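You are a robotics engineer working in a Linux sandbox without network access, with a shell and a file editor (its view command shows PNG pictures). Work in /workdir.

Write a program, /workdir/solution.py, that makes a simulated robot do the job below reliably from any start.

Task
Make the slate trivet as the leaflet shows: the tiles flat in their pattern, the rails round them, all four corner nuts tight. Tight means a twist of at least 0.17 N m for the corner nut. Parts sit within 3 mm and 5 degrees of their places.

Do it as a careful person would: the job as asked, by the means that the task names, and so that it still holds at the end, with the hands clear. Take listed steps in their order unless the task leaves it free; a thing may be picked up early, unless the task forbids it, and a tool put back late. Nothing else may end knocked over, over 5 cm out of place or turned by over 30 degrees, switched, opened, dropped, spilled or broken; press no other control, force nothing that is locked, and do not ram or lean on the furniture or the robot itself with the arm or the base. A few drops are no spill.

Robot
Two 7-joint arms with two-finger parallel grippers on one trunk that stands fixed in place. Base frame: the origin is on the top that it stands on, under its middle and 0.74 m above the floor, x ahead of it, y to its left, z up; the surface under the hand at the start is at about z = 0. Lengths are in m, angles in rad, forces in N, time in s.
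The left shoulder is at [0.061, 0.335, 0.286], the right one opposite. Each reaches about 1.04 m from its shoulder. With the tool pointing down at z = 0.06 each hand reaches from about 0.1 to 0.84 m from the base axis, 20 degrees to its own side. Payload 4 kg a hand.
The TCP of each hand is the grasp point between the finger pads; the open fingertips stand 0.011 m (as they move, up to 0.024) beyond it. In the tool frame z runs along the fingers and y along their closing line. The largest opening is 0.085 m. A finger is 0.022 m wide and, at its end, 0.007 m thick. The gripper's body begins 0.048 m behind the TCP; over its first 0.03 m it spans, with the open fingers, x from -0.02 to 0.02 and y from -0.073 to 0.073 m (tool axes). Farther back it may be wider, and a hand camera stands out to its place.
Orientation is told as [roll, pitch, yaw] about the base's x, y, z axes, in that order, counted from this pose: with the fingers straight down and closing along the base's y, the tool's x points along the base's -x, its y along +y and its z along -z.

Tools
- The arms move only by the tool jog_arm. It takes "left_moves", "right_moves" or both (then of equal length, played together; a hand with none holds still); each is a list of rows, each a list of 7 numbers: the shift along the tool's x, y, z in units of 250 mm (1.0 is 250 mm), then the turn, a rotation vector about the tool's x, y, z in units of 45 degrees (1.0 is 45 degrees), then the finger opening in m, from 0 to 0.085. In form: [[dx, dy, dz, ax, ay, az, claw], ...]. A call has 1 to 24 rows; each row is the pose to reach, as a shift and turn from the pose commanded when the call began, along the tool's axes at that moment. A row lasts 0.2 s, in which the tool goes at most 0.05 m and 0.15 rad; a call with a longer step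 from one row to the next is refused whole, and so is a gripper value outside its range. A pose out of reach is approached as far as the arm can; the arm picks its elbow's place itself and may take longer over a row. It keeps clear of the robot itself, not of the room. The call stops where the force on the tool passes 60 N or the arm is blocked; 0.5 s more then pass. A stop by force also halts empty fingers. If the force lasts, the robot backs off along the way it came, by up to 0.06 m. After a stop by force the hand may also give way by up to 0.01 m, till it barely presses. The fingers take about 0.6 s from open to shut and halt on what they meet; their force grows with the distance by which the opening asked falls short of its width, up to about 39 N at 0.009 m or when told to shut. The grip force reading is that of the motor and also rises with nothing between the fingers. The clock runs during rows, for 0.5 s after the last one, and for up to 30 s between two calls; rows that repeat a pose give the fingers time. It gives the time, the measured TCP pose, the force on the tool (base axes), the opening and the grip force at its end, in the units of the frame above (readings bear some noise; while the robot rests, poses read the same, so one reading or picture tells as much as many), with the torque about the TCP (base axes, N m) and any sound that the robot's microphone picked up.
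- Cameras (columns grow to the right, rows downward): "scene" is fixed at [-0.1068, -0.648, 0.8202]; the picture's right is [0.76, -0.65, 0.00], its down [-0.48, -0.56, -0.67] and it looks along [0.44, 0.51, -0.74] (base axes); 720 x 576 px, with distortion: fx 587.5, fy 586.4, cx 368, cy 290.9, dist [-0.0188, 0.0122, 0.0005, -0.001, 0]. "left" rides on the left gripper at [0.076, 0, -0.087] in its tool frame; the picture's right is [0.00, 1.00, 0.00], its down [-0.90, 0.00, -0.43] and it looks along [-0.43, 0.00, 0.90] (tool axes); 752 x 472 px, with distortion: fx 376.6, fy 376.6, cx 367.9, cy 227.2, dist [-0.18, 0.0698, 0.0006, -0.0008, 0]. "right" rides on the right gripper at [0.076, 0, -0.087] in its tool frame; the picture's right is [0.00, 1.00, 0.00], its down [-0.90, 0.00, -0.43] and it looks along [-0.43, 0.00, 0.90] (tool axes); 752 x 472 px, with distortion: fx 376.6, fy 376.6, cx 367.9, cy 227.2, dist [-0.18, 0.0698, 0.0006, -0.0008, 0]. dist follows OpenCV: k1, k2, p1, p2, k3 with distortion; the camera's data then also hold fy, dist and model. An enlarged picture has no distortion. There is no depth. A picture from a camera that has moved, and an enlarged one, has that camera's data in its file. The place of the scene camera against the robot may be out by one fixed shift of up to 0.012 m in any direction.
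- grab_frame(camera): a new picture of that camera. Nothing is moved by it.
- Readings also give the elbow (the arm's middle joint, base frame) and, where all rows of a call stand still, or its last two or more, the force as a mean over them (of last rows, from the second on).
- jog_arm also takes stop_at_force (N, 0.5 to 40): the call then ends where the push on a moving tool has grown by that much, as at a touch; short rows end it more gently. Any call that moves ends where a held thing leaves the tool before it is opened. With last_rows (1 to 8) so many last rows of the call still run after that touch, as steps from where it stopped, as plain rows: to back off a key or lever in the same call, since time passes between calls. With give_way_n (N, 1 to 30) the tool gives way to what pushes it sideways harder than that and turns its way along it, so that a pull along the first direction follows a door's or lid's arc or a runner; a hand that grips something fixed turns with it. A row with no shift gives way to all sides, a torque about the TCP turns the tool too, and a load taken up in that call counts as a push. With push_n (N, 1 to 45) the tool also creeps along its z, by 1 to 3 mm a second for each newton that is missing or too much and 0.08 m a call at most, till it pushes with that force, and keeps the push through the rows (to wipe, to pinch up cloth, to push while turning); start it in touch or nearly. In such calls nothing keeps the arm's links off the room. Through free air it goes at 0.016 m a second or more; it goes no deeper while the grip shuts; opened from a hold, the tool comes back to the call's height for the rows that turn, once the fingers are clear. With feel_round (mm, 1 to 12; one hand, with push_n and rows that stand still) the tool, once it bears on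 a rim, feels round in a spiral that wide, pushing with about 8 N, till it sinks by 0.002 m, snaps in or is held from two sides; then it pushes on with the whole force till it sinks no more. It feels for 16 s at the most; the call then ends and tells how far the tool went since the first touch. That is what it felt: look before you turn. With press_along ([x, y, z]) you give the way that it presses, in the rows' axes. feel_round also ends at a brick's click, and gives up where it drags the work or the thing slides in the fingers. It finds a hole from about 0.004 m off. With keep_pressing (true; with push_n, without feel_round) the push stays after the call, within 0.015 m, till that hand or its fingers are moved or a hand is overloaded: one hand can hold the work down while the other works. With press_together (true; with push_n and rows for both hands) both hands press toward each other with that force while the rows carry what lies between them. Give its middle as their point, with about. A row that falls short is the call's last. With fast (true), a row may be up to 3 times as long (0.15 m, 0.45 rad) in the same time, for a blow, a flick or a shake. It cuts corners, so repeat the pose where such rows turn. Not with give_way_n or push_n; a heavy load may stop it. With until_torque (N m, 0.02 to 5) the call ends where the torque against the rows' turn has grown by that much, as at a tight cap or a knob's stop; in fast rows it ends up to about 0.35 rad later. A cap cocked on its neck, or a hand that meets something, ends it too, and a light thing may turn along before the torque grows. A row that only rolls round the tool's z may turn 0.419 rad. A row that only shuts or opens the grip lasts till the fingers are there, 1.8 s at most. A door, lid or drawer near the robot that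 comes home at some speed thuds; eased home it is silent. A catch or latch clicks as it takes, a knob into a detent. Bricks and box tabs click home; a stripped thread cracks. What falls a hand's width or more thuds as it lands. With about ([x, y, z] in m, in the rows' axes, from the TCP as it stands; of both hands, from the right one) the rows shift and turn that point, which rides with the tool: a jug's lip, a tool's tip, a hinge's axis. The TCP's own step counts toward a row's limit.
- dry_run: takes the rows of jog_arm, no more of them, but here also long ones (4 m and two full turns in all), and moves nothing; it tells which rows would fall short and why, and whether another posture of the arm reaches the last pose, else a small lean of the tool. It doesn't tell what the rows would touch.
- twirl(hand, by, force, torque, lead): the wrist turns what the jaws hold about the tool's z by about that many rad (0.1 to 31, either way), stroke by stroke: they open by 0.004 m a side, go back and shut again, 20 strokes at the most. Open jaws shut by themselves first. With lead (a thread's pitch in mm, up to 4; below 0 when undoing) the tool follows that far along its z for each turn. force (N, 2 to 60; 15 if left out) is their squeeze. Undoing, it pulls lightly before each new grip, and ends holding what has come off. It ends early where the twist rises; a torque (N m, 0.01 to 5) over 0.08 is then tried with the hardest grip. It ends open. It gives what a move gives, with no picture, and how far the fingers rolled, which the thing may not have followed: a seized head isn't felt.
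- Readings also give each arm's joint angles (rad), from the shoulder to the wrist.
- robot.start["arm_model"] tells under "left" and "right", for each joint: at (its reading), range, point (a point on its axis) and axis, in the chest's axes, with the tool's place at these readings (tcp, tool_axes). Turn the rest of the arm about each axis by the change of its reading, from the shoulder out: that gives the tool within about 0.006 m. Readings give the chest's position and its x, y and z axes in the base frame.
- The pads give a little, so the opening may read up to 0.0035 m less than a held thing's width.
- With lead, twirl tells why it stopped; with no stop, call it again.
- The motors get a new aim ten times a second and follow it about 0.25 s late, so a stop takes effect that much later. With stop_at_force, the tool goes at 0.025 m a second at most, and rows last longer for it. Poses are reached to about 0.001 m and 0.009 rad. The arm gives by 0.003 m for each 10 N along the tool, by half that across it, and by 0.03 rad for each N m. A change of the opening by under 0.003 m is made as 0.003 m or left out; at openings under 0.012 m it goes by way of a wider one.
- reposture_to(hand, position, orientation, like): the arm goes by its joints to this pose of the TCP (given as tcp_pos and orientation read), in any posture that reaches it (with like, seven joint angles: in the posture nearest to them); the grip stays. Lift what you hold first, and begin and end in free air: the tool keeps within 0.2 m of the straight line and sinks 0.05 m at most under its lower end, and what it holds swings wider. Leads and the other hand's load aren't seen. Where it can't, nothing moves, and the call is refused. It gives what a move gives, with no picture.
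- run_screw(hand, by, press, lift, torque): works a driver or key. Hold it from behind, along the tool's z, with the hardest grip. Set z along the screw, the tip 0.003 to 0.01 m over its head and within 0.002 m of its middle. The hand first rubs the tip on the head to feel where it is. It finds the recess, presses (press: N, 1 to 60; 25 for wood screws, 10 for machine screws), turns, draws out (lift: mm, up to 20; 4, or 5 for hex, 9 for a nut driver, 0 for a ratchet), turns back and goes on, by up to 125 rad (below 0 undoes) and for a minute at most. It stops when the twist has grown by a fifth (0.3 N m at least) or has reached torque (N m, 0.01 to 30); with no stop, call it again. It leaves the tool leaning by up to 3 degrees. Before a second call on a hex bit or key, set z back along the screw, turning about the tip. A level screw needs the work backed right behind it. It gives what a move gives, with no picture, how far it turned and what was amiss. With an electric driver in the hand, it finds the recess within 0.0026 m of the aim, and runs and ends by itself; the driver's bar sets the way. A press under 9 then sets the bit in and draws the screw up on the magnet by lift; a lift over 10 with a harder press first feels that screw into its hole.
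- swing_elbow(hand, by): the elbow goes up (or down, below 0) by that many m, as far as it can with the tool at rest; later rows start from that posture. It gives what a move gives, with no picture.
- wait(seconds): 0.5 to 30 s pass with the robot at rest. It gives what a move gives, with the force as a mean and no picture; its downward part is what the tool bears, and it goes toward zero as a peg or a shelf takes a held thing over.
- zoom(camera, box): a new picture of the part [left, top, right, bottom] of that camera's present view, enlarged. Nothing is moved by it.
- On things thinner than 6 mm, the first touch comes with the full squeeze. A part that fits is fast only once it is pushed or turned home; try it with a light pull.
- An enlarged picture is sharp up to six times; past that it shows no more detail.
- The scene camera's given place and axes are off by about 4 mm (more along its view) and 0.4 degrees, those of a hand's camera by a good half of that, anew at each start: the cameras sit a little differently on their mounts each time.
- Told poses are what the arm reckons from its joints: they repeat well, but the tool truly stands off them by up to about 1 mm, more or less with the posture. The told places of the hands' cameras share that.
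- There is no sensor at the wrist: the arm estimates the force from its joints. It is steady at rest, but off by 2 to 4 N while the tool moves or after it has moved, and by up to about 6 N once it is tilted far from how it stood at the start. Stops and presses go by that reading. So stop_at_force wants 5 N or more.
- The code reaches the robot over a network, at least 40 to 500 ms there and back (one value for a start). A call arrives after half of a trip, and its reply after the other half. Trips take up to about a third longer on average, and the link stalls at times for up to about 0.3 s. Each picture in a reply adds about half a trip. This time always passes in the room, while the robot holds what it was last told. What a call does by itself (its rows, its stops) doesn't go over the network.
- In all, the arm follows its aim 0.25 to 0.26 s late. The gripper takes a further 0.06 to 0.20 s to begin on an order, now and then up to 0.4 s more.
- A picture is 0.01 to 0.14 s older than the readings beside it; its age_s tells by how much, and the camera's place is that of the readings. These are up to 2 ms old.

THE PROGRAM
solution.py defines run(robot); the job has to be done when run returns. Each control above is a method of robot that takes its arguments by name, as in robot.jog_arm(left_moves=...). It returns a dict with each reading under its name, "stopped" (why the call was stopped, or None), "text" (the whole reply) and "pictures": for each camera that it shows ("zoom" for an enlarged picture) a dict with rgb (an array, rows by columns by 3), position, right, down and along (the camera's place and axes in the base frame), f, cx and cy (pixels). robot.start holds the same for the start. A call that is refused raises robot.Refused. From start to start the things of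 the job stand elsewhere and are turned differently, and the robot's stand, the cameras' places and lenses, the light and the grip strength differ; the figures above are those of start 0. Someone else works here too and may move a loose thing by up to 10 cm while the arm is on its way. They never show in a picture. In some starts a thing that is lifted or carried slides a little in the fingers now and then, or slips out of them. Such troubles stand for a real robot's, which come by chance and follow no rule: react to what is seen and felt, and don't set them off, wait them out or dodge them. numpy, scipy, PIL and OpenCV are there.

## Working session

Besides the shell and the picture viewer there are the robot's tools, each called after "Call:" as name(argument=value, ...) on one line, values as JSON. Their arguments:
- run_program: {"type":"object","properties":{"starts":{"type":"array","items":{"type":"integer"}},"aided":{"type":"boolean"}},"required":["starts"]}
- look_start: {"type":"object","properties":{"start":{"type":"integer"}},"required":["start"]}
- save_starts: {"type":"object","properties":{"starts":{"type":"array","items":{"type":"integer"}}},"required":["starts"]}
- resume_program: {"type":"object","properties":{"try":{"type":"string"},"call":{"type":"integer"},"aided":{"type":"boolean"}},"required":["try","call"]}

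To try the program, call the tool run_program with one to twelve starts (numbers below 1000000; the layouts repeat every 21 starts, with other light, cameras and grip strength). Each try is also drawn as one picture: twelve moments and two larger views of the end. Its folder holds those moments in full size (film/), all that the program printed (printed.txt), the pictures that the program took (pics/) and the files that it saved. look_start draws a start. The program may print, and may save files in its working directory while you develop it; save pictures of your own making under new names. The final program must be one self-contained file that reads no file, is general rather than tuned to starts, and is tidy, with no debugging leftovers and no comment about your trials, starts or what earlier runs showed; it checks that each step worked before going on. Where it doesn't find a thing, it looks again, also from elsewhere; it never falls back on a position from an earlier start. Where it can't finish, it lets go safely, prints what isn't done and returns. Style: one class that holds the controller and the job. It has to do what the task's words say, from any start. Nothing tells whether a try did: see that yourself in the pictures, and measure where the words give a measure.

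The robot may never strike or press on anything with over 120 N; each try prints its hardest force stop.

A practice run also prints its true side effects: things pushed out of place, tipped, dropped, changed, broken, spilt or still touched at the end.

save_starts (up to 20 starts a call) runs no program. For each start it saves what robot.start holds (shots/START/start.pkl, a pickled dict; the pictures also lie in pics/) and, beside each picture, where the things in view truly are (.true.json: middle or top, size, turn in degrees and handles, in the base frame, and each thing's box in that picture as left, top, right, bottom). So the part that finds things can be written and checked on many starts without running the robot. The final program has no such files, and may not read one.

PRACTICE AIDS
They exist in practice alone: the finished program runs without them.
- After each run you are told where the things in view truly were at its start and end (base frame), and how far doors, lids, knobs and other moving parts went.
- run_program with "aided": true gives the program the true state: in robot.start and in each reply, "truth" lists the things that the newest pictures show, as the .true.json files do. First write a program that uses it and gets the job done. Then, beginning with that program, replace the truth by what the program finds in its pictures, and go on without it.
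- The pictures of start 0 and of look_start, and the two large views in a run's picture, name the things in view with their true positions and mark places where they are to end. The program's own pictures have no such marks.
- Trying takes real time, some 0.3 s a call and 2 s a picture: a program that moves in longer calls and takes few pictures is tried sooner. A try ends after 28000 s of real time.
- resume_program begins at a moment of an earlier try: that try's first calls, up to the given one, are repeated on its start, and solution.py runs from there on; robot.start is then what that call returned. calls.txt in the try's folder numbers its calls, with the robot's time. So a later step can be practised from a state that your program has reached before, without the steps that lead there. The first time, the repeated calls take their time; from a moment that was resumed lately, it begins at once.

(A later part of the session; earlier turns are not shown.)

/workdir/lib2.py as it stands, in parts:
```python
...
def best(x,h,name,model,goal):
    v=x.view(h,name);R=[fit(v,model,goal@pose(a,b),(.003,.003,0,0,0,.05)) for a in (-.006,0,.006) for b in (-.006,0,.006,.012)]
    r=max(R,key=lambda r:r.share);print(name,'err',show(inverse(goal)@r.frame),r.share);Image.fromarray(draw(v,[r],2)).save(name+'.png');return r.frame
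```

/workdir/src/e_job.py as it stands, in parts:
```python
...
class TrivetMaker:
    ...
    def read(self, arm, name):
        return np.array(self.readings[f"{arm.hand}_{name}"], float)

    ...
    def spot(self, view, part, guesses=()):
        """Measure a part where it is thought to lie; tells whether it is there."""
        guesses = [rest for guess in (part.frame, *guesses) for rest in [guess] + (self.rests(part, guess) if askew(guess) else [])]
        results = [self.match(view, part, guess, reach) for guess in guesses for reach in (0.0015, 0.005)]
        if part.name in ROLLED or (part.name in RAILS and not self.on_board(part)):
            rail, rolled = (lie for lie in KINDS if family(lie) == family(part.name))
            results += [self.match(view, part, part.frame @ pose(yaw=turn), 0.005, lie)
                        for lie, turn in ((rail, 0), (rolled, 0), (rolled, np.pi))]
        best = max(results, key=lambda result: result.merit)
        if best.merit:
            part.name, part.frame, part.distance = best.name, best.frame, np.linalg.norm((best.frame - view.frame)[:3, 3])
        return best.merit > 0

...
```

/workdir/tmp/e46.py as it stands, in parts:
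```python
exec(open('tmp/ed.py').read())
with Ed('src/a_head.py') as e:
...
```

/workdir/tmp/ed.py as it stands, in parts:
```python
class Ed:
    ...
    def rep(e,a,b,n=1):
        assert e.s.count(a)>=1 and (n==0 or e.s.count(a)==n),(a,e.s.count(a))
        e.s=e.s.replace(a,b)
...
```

```bash
cd /workdir && cat src/e_job.py
```

```text
# ---------------------------------------------------------------- the controller and the job

LOOK_HEIGHT, SURVEY_HEIGHT, PRESS_DEPTH = 0.07, 0.28, 0.0016
SNUG_TORQUE, FIRM_TORQUE = 0.19, 0.27
PART_NAMES, FLAT_LIES = [name for name in KINDS if family(name) == name], ("nut", "upturned nut")
TABLE = prism(rectangle(-3, 3, -3, 3), -1, 0)
CELLS = np.dstack(np.meshgrid(np.arange(-0.06, 1.2, 0.03), np.arange(-0.9, 0.9, 0.03), [0.0])).reshape(-1, 3)


class TrivetMaker:
    """Finds the kit on the table and puts it together in the leaflet's order.

    Whatever goes wrong on the way raises RuntimeError; the job then takes stock and goes on from what it sees.
    """

    def __init__(self, robot):
        self.robot, self.readings = robot, dict(robot.start)
        self.arms = [make_arm(hand, robot.start) for hand in HANDS]
        self.shoulders = np.array([arm.shoulder for arm in self.arms])
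        self.stand = stand_balls(self.shoulders)
        self.steps = leaflet_steps()
        self.seats = [seat for step in self.steps for seat in step]
        self.board = self.leaflet = self.wall = self.odds = self.active = self.lost = None
        self.board_in_doubt, self.inspected, self.detours, self.setbacks = False, False, 0, 0
        self.furniture, self.loose, self.phantoms, self.table_points = [], [], [], list(self.shoulders[:, :2])
        self.dice, self.troubles = np.random.default_rng(0), (RuntimeError, ValueError, robot.Refused)

    def say(self, text):
        print(f"{self.readings['clock']:7.1f} s  {text}")

    # ------------------------------------------------------------ controls

    def call(self, control, **arguments):
        reply = getattr(self.robot, control)(**arguments)
        self.readings.update(reply)
        return reply

    def read(self, arm, name):
        return np.array(self.readings[f"{arm.hand}_{name}"], float)

    def tool(self, arm):
        return tool_pose(self.readings, arm.hand)

    def station(self, arm):
        station, wrist = stations_of(arm, self.tool(arm)), arm.sign * self.read(arm, "joint angles")[6]
        station[ROLL] = wrist + wrap(station[ROLL] - wrist)
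        return station

    def other(self, arm):
        return self.arms[arm is self.arms[0]]

    def reckon(self, arm):
        """Keep track of the pose last commanded, from which rows count; the tool stands within a small step of it."""
        error = unscrew(inverse(arm.aim) @ self.tool(arm))
        arm.aim = arm.aim @ screw(error * np.where(np.abs(error) > np.repeat([0.001, 0.009], 3), 1, 0.25))

    def jog(self, arm, rows, **options):
        """Play rows of shifts, turns and openings; tells whether the hand stopped at a touch."""
        moves = np.round(np.array(rows) / [*ROW_UNITS, 1], 6).tolist()
        stopped = self.call("jog_arm", **{f"{arm.hand}_moves": moves}, **options)["stopped"]
        arm.aim = arm.aim @ screw(rows[-1][:6])
        self.reckon(arm)
        self.feel_load(arm)
        if stopped and not options:
            arm.mishaps.append(self.station(arm))
            raise RuntimeError(f"the {arm.hand} hand was stopped: {stopped}")
        return bool(stopped)

    def feel_load(self, arm):
        if arm.load and self.read(arm, "opening") < KINDS[arm.load.name].width - 0.006:
            self.lost = Item(name=arm.load.name, frame=self.tool(arm) @ inverse(arm.load.grip))
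            arm.load = None
            raise RuntimeError(f"the {self.lost.name} slipped out of the {arm.hand} hand")

    def play(self, arm, path, **options):
        """Go through tool poses; tells whether the hand stopped at a touch."""
        for first in range(0, len(path), MOST_ROWS):
            back, poses = inverse(arm.aim), path[first:first + MOST_ROWS]
            if self.jog(arm, [[*unscrew(back @ frame), arm.claw] for frame in poses], **options):
                return True
            if np.abs(shortfall(self.tool(arm), poses[-1]) / np.repeat([0.012, 0.04], 3)).max() > 1:
                arm.mishaps.append(stations_of(arm, poses[-1]))
                raise RuntimeError(f"the {arm.hand} hand fell short of its aim")
        return False

    def line(self, start, goal, step=ROW_SHIFT):
        change = unscrew(inverse(start) @ goal)
        count = 1 + int(max(np.linalg.norm(change[:3]) / step, np.linalg.norm(change[3:]) / ROW_TURN))
        return [start @ screw(change * k / count) for k in range(1, count + 1)]

    def move(self, arm, goal):
        self.play(arm, self.line(arm.aim, goal))

    def lift(self, arm, by):
        self.move(arm, raised(arm.aim, by))

    def lower(self, arm, height, force=8, line=UP):
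        """Go down a line slowly till the TCP is at this height; tells whether something was touched on the way."""
        goal = pose(*line * (height - arm.aim[2, 3]) / line[2]) @ arm.aim
        return self.play(arm, self.line(arm.aim, goal, 0.005), stop_at_force=force)

    def settle(self, arm, goal, within, points):
        """Go to a pose near by, so exactly that these points in tool axes are over their places.

        The arm moves in small steps, so it comes at the pose anew till that is so.
        """
        def miss():
            return np.hypot(*(carry(self.tool(arm), points) - carry(goal, points))[:, :2].T).max()

        self.move(arm, goal)
        for allowed in within + np.linspace(0, 0.0003, 7):
            if np.linalg.norm(self.read(arm, "ft_force")) > 12:
                arm.mishaps.append(self.station(arm))
                raise RuntimeError(f"the {arm.hand} hand touches something")
            if allowed - 0.0007 < miss() < allowed + 0.0005:
                self.snap(arm)
            if miss() < allowed:
                break
            side = self.dice.uniform(0, TURN)
            self.play(arm, [pose(0.003 * np.cos(side), 0.003 * np.sin(side), 0.002) @ goal @ pose(yaw=0.03), goal])

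    def set_claw(self, arm, opening):
        arm.claw = min(WIDE_OPEN, float(opening))
        self.jog(arm, [[0, 0, 0, 0, 0, 0, arm.claw]])

    # ------------------------------------------------------------ getting about

    def cover(self, arm):
        """Balls that cover the hand and what it holds, in tool axes."""
        hand = hand_balls(min(WIDE_OPEN, max(arm.claw, self.read(arm, "opening"))))
        return np.vstack([hand, load_balls(arm.load.name, arm.load.grip)]) if arm.load else hand

    def balls(self, arm):
        return arm_balls(arm, self.read(arm, "joint angles"), self.cover(arm))

    def sweep(self, arm, path):
        """The balls that an arm covers at each pose of a path from where it is: its elbow swings along."""
        return arm_balls(arm, follow(arm, self.read(arm, "joint angles"), path), self.cover(arm))

    def clearance(self, balls, others=None):
        """How far each set of balls stays from the furniture, the stand and other balls; fingertips get the least margin."""
        room = [outside(solid, balls[..., :3]) - balls[..., 3] for solid in self.furniture]
        room += [ball_gaps(balls, self.stand) - np.minimum(balls[..., 3] - 0.009, 0.008)]
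        room += [] if others is None else [ball_gaps(balls, others) - 0.02]
        return np.min(room, 0).min(-1)

    def effort(self, arm, tools, opening):
        """How awkward each of a stack of tool poses is for an arm; infinite where it can't take the pose."""
        flat = tools.reshape(-1, 4, 4)
        stations, costs = stations_of(arm, flat), np.full(len(flat), np.inf)
        near = (np.abs(stations[:, REACH] - 0.45) < 0.28) & (np.abs(stations[:, ROLL]) < 3.0)
        if near.any():
            stations = stations[near]
            angles = postures(arm, stations)
            balls = arm_balls(arm, angles, hand_balls(min(opening, WIDE_OPEN)))
            room, bulk = self.clearance(balls), balls[:, balls[0, :, 3] > 0.015]
            studs = np.c_[carry(self.board, [stud.corners[8:].mean(0) for stud in STUDS]), np.zeros(4)]
            good = reaches(arm, angles, flat[near], 0.025) & (room > 0.005)
            good &= (lowest(bulk) > 0.018) & (ball_gaps(bulk, studs).min(-1) > 0.003)
            good &= (outside(placed(FRAMED_BOARD, self.board), bulk[..., :3]) - bulk[..., 3]).min(-1) > -0.003
            rise = (TRAVEL_HEIGHT - lowest(balls)).clip(0)[:, None, None] * (0, 0, 1, 0)
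            good &= self.clearance(np.hstack([balls + rise / 2, balls + rise])) > -0.001
            excess = np.c_[0.04 - room, np.hypot(*stations[:, OUTWARD:].T), np.abs(stations[:, ROLL]) - 2.2,
                           np.abs(angles[:, 0]) - 1.8, 0.8 - angles[:, 3], angles[:, 3] - 2.3, 0.2 - angles[:, 5],
                           stations[:, REACH] - 0.7, 0.28 - np.hypot(*(flat[near, :2, 3] - self.other(arm).shoulder[:2]).T)]
            cost = excess.clip(0) @ (200, 10, 4, 12, 6, 12, 4, 500, 400)
            for mishap in arm.mishaps:
                cost += 12 * (way_length(mishap, stations) < 0.4)
            costs[near] = np.where(good, cost, np.inf)
        return costs.reshape(tools.shape[:-2])

    def approach_cost(self, arm, tools):
        return way_length(self.station(arm), stations_of(arm, tools)) + 5 * (arm is not self.active)

    def route(self, arm, end, others=None):
        """Tool poses that lead to a station clear of everything, and the balls that they sweep; None if there are none."""
        local, start, angles = self.cover(arm), self.station(arm), self.read(arm, "joint angles")
        lifted = np.array([start, end])
        for station, tool in zip(lifted, tools_at(arm, lifted)):
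            station[HEIGHT] += max(0, TRAVEL_HEIGHT - (carry(tool, local[:, :3])[:, 2] - local[:, 3]).min())
        for attempt in range(120):
            mix = np.sort(self.dice.uniform(-0.3, 1.3, (2, 6)), 0).clip(0, 1) if attempt > 3 else np.outer((0.2, 0.8), np.ones(6))
            vias = lifted[0] + mix * (lifted[1] - lifted[0])
            vias[:, HEIGHT] += (0, 0.04, 0.1, 0.2)[attempt % 4]
            vias += self.dice.normal(size=(2, 6)) * (0.3, 0.1, 0, 0.6, 0.15, 0.15) * min(1, max(0, attempt - 3) / 30)
            corners = [start, lifted[0], *(vias if attempt else []), lifted[1], end]
            legs = [leg(arm, a, b) for a, b in zip(corners, corners[1:])]
            path = tools_at(arm, np.vstack([start, *legs]))
            joints = follow(arm, angles, path)
            balls = arm_balls(arm, joints, local)
            room, up, down = self.clearance(balls, others), len(legs[0]), len(path) - len(legs[-1])
            if (reaches(arm, joints, path, -0.01)[1:].all() and lowest(balls[up:down]).min() > TRAVEL_HEIGHT - 0.006
                    and room[down - 1:].min() > -0.004 and room[up:down].min() > min(0.025, room[up], room[down - 1]) - 0.003):
                return Item(path=path[1:], balls=balls)
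        return None

    def travel(self, arm, goal, opening=None):
        """Take a hand to a tool pose anywhere, with the other arm out of its way."""
        self.active, arm.claw = arm, arm.claw if opening is None else min(WIDE_OPEN, opening)
        if not arm.load:
            self.straighten(arm)
        end, idle = stations_of(arm, goal), self.other(arm)
        route = self.route(arm, end)
        if route and not self.make_way(idle, route.balls.reshape(-1, 4)):
            route = self.route(arm, end, self.balls(idle))
        if route is None:
            arm.mishaps.append(end)
            self.make_way(arm, self.balls(idle) + (0, 0, 0, 0.15))
            self.straighten(arm, 0.55 if arm.load else 0)
            raise RuntimeError(f"the {arm.hand} hand has no clear way")
        self.play(arm, route.path)

    def make_way(self, arm, swept):
        """Park an arm clear of the balls that the other will sweep; tells whether it is clear."""
        if ball_gaps(self.balls(arm), swept).min() > 0.05:
            return True
        self.straighten(arm)
        here, gap = self.station(arm), ball_gaps(self.balls(arm), swept).min()
        for count, bearing, near, high in ((300, 1.6, 0.27, 0.42), (900, 1.9, 0.19, 0.55)):
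            parks = self.dice.uniform((-bearing, near, 0.15, -2.2, 0, 0), (bearing, 0.5, high, 2.2, 0, 0), (count, 6))
            parks[::2, ROLL] = np.clip(here[ROLL], -2, 2)
            balls = arm_balls(arm, postures(arm, parks), self.cover(arm))
            room, over_board = (np.array([ball_gaps(park, others).min() for park in balls])
                                for others in (swept, np.c_[self.board[None, :3, 3], 0.2]))
            cost = self.effort(arm, tools_at(arm, parks), WIDE_OPEN) + way_length(here, parks)
            cost += 60 * (0.2 - room).clip(0) + 20 * (0.2 - over_board).clip(0) + np.where(room > max(0.025, gap), 0, np.inf)
            for index in np.argsort(cost)[:min(4, np.isfinite(cost).sum())]:
                route = self.route(arm, parks[index], self.balls(self.other(arm)))
                if route:
                    self.play(arm, route.path)
                    return True
        return gap > 0.025

    def clear_path(self, arm, path):
        """Make sure that an arm has room to follow a path of tool poses."""
        balls = self.sweep(arm, path)
        if self.clearance(balls).min() < -0.012 or not self.make_way(self.other(arm), balls.reshape(-1, 4)):
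            arm.mishaps.append(stations_of(arm, path[-1]))
            raise RuntimeError(f"the {arm.hand} arm has no room to go on")

    def straighten(self, arm, allowed=0.55):
        """Bring an arm back to its elbow-up posture if it has strayed from that."""
        if np.abs(postures(arm, self.station(arm)[None])[0] - self.read(arm, "joint angles")).max() < allowed:
            return
        if self.station(arm)[HEIGHT] < 0.13:
            self.lift(arm, 0.14 - self.station(arm)[HEIGHT])
        here, angles = self.station(arm), self.read(arm, "joint angles")
        ends = here + self.dice.normal(size=(150, 6)) * (0.3, 0.08, 0.05, 0.3, 0, 0)
        ends = ends.clip((-1.5, 0.3, 0.16, -2.6, 0, 0), (1.5, 0.62, 0.38, 2.6, 0, 0))
        goals = postures(arm, ends)
        balls = arm_balls(arm, np.linspace(angles, goals, 20), self.cover(arm))
        room = self.clearance(balls, self.balls(self.other(arm)))
        good = (room.min(0) > np.minimum(0.02, room[0] - 0.003)) & (lowest(balls).min(0) > TRAVEL_HEIGHT)
        cost = np.abs(goals - angles).max(1) + 30 * (0.06 - room.min(0)).clip(0) + np.where(good, 0, np.inf)
        cost += self.effort(arm, tools_at(arm, ends), WIDE_OPEN) / 5
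        for index in np.argsort(cost)[:min(4, np.isfinite(cost).sum())]:
            position, orientation = told_pose(tools_at(arm, ends[index]))
            with suppress(self.robot.Refused):
                self.call("reposture_to", hand=arm.hand, position=position, orientation=orientation, like=goals[index].tolist())
                self.reckon(arm)
                return

    # ------------------------------------------------------------ looking

    def view_of(self, picture, arm=None):
        """A picture of an arm's camera, or of the scene camera, with what the robot itself hides marked."""
< truncated lines 267-1057 >
...index]
        part.slides += 1
        self.travel(arm, raised(start, RAIL_HEIGHT + 0.002), PUSH_OPENING)
        if self.lower(arm, start[2, 3]) and self.tool(arm)[2, 3] > start[2, 3] + 0.003:
            raise RuntimeError(f"the fingers met something on the way down beside the {part.name}")
        self.shove(arm, self.line(arm.aim, goal, 0.005), goal)
        before, part.frame = part.frame, nearest_turn(part.name, self.board @ seat.frame, part.frame)
        clear = pose(*0.004 * outward[:2, 0]) @ arm.aim
        self.play(arm, [clear, raised(clear, 0.03)] + self.line(raised(clear, 0.03), lookout))
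        self.find_near(arm, part, [before])

    def misplacement(self, part, seat):
        """The shifts and turns, in board axes, that a part lacks to its seat."""
        return shortfall(nearest_turn(part.name, inverse(self.board) @ part.frame, seat.frame), seat.frame)

    def needs_squaring(self, part, seat):
        """Whether an end tile has to be pushed home, which can be done till the short rail is laid."""
        if KINDS[part.name] is not END_KIND or self.laid_at_end(seat, "short rail") or part.slides > 4:
            return False
        jut = np.abs(carry(inverse(self.board) @ part.frame, END.body.corners)[:, 0]).max() - FIELD_X
        return not part.slides or jut > 0.00015 * part.slides - 0.0006 or abs(self.misplacement(part, seat)[5]) > 0.04

    def accept(self, part, seat, within):
        """Count a part as laid if it is this near to its seat; tells whether it is."""
        missing, local = self.misplacement(part, seat), nearest_turn(part.name, inverse(self.board) @ part.frame, seat.frame)
        if np.hypot(*missing[:2]) > within or abs(missing[5]) > 0.06 or self.needs_squaring(part, seat):
            return False
        seat.laid, seat.done = levelled(local, seat.frame[2, 3]), part.name != "nut"
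        if not part.name.endswith("tile"):
            seat.laid[:2, 3] = seat.frame[:2, 3] - missing[:2].clip(-STUD_PLAY, STUD_PLAY)
        self.inspected, self.detours = False, 0
        self.forget(part)
        return True

    def bring_to_seat(self, part, seat):
        """Count a part as laid, or slide or press it toward its seat; tells whether any of that could be done."""
        missing, tile = self.misplacement(part, seat), part.name.endswith("tile")
        distance, height = np.hypot(*missing[:2]), -missing[2]
        if part.name != seat.name:
            return False
        if part.name in RAILS and not part.pressed and distance < 0.004 and height < 0.01:
            self.press_home(part, seat)
            return True
        if (height > (0.004 if tile else 0.0015 + THREAD_LENGTH * (part.name == "nut")) or askew(part.frame)
                or abs(missing[5]) > (0.1 if KINDS[part.name] is END_KIND else 0.06)):
            return False
        # A rail that has been felt to lie flat on the board so near its seat is on both its studs.
        if self.accept(part, seat, min(0.0009 + 0.0003 * part.slides, 0.0019) if tile else 0.004 if part.pressed else 0.0025):
            self.say(f"{part.name} laid, {1000 * distance:.1f} mm and {np.degrees(abs(missing[5])):.1f} degrees off")
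            return True
        shift = (self.board[:3, :3] @ missing[:3]) * (1, 1, 0)
        course = body(part.name, raised(self.board @ seat.frame, 0.002))
        if not tile or part.slides > 7 or distance > 0.07:
            return False
        if distance > 0.004 and not free_ways(course, self.clutter(part), -0.85 * shift[None])[0]:
            return False
        if self.needs_squaring(part, seat) and abs(missing[1]) < 0.002 + 0.3 * abs(missing[0]):
            self.push_home(part, seat)
        else:
            self.drag(part, shift)
        return True

    def inspect(self):
        """Look at the whole assembly from above; tiles that don't seem to be on their seats have to be seen to again."""
        view = self.look(self.overlook(0.14))
        self.locate_board(view)
        for seat in self.laid_parts():
            if seat.name.endswith("tile") and seat.rounds < 3:
                if self.laid_at_end(seat, "short rail"):
                    seat.frame = seat.place
                part = self.reopen(seat)
                part.slides = 3
                if not (self.spot(view, part) and self.accept(part, seat, 0.002)):
                    self.say(f"the {seat.name} needs a closer look")
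                    seat.rounds, part.distance = seat.rounds + 1, np.inf
        self.inspected = True

    def stroke_range(self, seat):
        """The arm, and the rolls between which it can turn a nut without coming near anything."""
        options, middle = [], (self.board @ seat.frame)[:3, 3] + (0, 0, NUT_COLLAR + tip_length(NUT_WIDTH))
        for arm in self.arms:
            stations = np.tile(stations_of(arm, pose(*middle) @ TOOL_DOWN), (27, 1))
            stations[:, ROLL] = np.linspace(-2.6, 2.6, 27)
            tools = tools_at(arm, stations)
            costs = self.effort(arm, np.stack([tools, raised(tools, 0.04)]), 0.036).max(0)
            for low, high in itertools.combinations(range(27), 2):
                if 4 <= high - low <= 20:
                    cost = costs[low:high + 1].max() + 150 / (high - low) + 5 * (arm is not self.active)
                    options.append((cost, arm, stations[high], 0.2 * (high - low)))
        cost, arm, station, span = min(options, key=lambda option: option[0])
        if not np.isfinite(cost):
            raise RuntimeError("no hand can turn this nut")
        return arm, station, span

    def nut_height(self, arm, seat):
        """Look at a nut on its stud: where the stud is, and how far the nut stands above the rail."""
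        view = self.look(arm)
        self.locate_board(view, [body("nut", raised(self.board @ seat.frame, rise)) for rise in (0, THREAD_LENGTH)])
        results = [fit(view, NUT, raised(self.board @ seat.frame, rise), (0.0003, 0.0003, 0.002, 0, 0, 0))
                   for rise in (0, 0.003, 0.006, -NUT_COLLAR)]
        best = max(results, key=lambda result: result.share)
        if best.share < 0.5:
            seat.laid, self.lost = None, Item(name="nut", frame=self.board @ seat.frame)
            raise RuntimeError("the nut isn't on its stud")
        return best.frame[:3, 3], (inverse(self.board @ seat.frame) @ best.frame)[2, 3]

    def stroke(self, arm, start, span):
        """The turns along a stroke from a station, and the balls that the arm then covers."""
        turns = np.linspace(0, span, 21)
        return turns, self.sweep(arm, [tools_at(arm, start) @ pose(yaw=turn) for turn in turns])

    def twirl(self, arm, start, span, torque):
        """Turn a nut by one stroke from a station; tells how far that could go and whether the twist rose to this torque."""
        self.play(arm, tools_at(arm, np.vstack([leg(arm, self.station(arm), start), start])))
        turns, balls = self.stroke(arm, start, span)
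        by = turns[np.logical_and.accumulate(self.clearance(balls, self.balls(self.other(arm))) > -0.004)].max(initial=0)
        if by < 0.6:
            arm.mishaps.append(start)
            raise RuntimeError(f"the {arm.hand} arm has no room to turn the nut")
        stopped = self.call("twirl", hand=arm.hand, by=float(by), torque=torque, force=40, lead=1000 * THREAD_PITCH)["stopped"]
        self.reckon(arm)
        if self.read(arm, "opening") < NUT_WIDTH:
            raise RuntimeError("the fingers lost the nut")
        return by, "torque asked" in str(stopped)

    def tighten(self, seat):
        """Run a nut down its stud, then tighten it by torque."""
        arm, start, span = self.stroke_range(seat)
        tool = tools_at(arm, start)
        self.travel(arm, raised(tool, 0.04), NUT_WIDTH + 0.011)
        self.make_way(self.other(arm), self.stroke(arm, start, span)[1].reshape(-1, 4))
        tool[:2, 3] = self.nut_height(arm, seat)[0][:2]
        self.settle(arm, raised(tool, 0.02), 0.0005, [(0, 0, 0.02)])
        if self.lower(arm, tool[2, 3]) and self.tool(arm)[2, 3] > tool[2, 3] + 0.003:
            raise RuntimeError("the fingers met something on the way down to the nut")
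        start, left, felt = stations_of(arm, tool), 1.5 * THREAD_LENGTH / THREAD_PITCH * TURN, False
        while left > 0 and not felt:
            by, snug = self.twirl(arm, start, span, SNUG_TORQUE)
            left -= by
            # A weak grip slips before the firm torque is reached; the snug one then confirms that the nut stands.
            felt = snug and any(self.twirl(arm, start, 0.8, torque)[1] for torque in (FIRM_TORQUE, SNUG_TORQUE))
        self.lift(arm, 0.04)
        height = self.nut_height(arm, seat)[1]
        if not felt and height < -NUT_COLLAR / 2:
            self.reopen(seat).name, seat.rounds = "upturned nut", 0
            raise RuntimeError("the nut spins freely: it is upside down on its stud")
        seat.rounds += 1
        seat.done = (felt or seat.rounds > 1) and height < THREAD_LENGTH / 2
        if not seat.done:
            raise RuntimeError(f"the nut isn't tight yet ({1000 * height:.1f} mm above the rail)")
        self.say("nut tight" if felt else "nut as tight as the hardest grip gets it")

    # ------------------------------------------------------------ the job

    def advance(self):
        """Do the next thing that the leaflet asks for."""
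        seats = next(filter(None, ([seat for seat in step if not seat.done] for step in self.steps)), [])
        name = seats[0].name if seats else None
        if self.board_in_doubt:
            return self.find_board_again()
        for arm in self.arms:
            if arm.load:
                return self.deliver(arm, family(arm.load.name) == name)
        if self.lost:
            lost, self.lost = self.lost, None
            return self.survey([lost.name], self.odds_round(lost.frame, 0.15), 4, 0.2)
        for seat in seats:
            if seat.laid is not None:
                return self.tighten(seat)
        parts = list(filter(self.on_board, self.known(name)))
        if (name in ("short rail", None) or any(seat.failures > 1 for seat in seats)) and not parts and not self.inspected:
            return self.inspect()
        for part in parts:
            if part.distance == np.inf:
                return self.look_closely(part)
        for part, seat in sorted(itertools.product(parts, seats), key=lambda pair: np.hypot(*self.misplacement(*pair)[:2])):
            if self.bring_to_seat(part, seat):
                return None
        if not self.known(name):
            self.odds **= 0.7
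            self.survey([name], self.odds, 10, SURVEY_HEIGHT - 0.04 * (self.setbacks % 3))
            if not self.known(name):
                self.phantoms = []
                raise RuntimeError(f"no {name} can be found")
        parts = parts or self.known(name)
        parts = [part for part in parts if part.name == parts[-1].name]
        if parts[0].name in STANDING:
            return self.look_closely(parts[0]) and self.topple(parts[0])
        plan, limit = self.plan_pick(parts, seats), 45 + 10 * self.detours
        if not plan or plan.cost > limit or plan.part.reaches > 3:
            self.detours += 1
            plan = min(filter(None, [plan, self.plan_pick(parts, seats, True)]), key=lambda plan: plan.cost, default=None)
        if plan and plan.part.reaches < 4 and plan.cost < limit:
            return self.pick(plan)
        part = plan.part if plan else parts[self.dice.integers(len(parts))]
        part.reaches, part.pressed = 0, False
        if not self.look_closely(part):
            return None
        return self.sweep_off(part) if self.leans_on_board(part) else self.drag(part, self.better_place(part, seats))

    def progress(self):
        """How many parts are done, and one more once all of them have been inspected."""
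        done = [seat.done for seat in self.seats]
        return sum(done) + (all(done) and self.inspected)

    def take_stock(self):
        """After a mishap: lift the hands clear, and open those that hold nothing."""
        self.call("wait", seconds=0.5)
        for arm in self.arms:
            if not arm.load and self.read(arm, "grip_force") > 5:
                self.set_claw(arm, self.read(arm, "opening") + 0.008)
            rise = TRAVEL_HEIGHT - lowest(self.balls(arm))
            if rise > 0.005:
                self.lift(arm, rise)
            self.straighten(arm, 0.55 if arm.load else 0.35)

    def persist(self, action, finished=lambda: True, most_setbacks=32):
        """Repeat an action till it has got somewhere, taking stock after each mishap."""
        self.setbacks, shaken = 0, False
        for _ in range(160):
            try:
                if shaken:
                    shaken = False
                    self.take_stock()
                action()
                if finished():
                    return
            except self.troubles as mishap:
                self.say(mishap)
                self.setbacks, shaken = self.setbacks + 1, True
                if self.setbacks > most_setbacks:
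                    break
        raise RuntimeError("too much has gone wrong with this step")

    def prepare(self):
        """Calibrate the cameras, make sure of the leaflet's place and find the parts."""
        views = {}

        def next_camera():
            if self.board_in_doubt:
                self.find_board_again()
            arm = next(arm for arm in self.arms if arm.hand not in views)
            views[arm.hand] = self.calibrate(arm)

        self.persist(next_camera, lambda: len(views) == len(self.arms))
        leaflet, support = fit_together(sum(views.values(), []), PAGE, self.leaflet, (0.005, 0.002, 0.004, 0.008, 0.02, 0.01),
                                        PAGE_MOUNTING)
        self.leaflet = leaflet if support > 40 else self.leaflet
        self.furniture = furniture(self.leaflet, self.wall, self.shoulders)
        self.odds = self.odds_round(self.board, 0.55)
        self.persist(lambda: self.survey(PART_NAMES, self.odds, 8))

    def finish(self):
        """Leave the hands empty and clear of the work."""
        self.take_stock()
        for arm in self.arms:
            if arm.load:
                self.deliver(arm, False)
            if lowest(self.balls(arm)) < 0.12:
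                self.lift(arm, 0.07)

    def work(self):
        try:
            self.find_room()
            self.prepare()
            while (reached := self.progress()) <= len(self.seats):
                self.persist(self.advance, lambda: self.progress() > reached)
        except self.troubles as reason:
            self.say(f"giving up: {reason}")
        try:
            self.finish()
        except self.troubles as reason:
            self.say(f"the hands could not be cleared: {reason}")
        undone = [seat.name for seat in self.seats if not seat.done]
        self.say(f"not done: {', '.join(undone)}" if undone else "the trivet is finished")


def run(robot):
    TrivetMaker(robot).work()
```

```bash
cd /workdir && python - <<'P'
exec(open('tmp/ed.py').read())
with Ed('src/e_job.py') as e:
    e.rep("""        best = max(results, key=lambda result: result.merit)
        if best.merit:
            part.name,""","""        best = max(results, key=lambda result: result.merit * (1 if result.name == part.name else 0.85))
        if best.merit:
            part.name,""")
P
./build.sh && awk 'length>132' solution.py; python -m pyflakes solution.py 2>&1 | head; python -c "import solution; print(solution.run)"; grep -n "devroll\|pickle\|open(" solution.py | head; tail -4 solution.py; cp solution.py tmp/solution_048.py
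```

```text
2510 solution.py
python3.13: No module named pyflakes
<function run at 0x7fcc8338a840>
2076:                self.reopen(other)
2106:    def reopen(self, seat):
2302:                part = self.reopen(seat)
2376:            self.reopen(seat).name, seat.rounds = "upturned nut", 0


def run(robot):
    TrivetMaker(robot).work()
```

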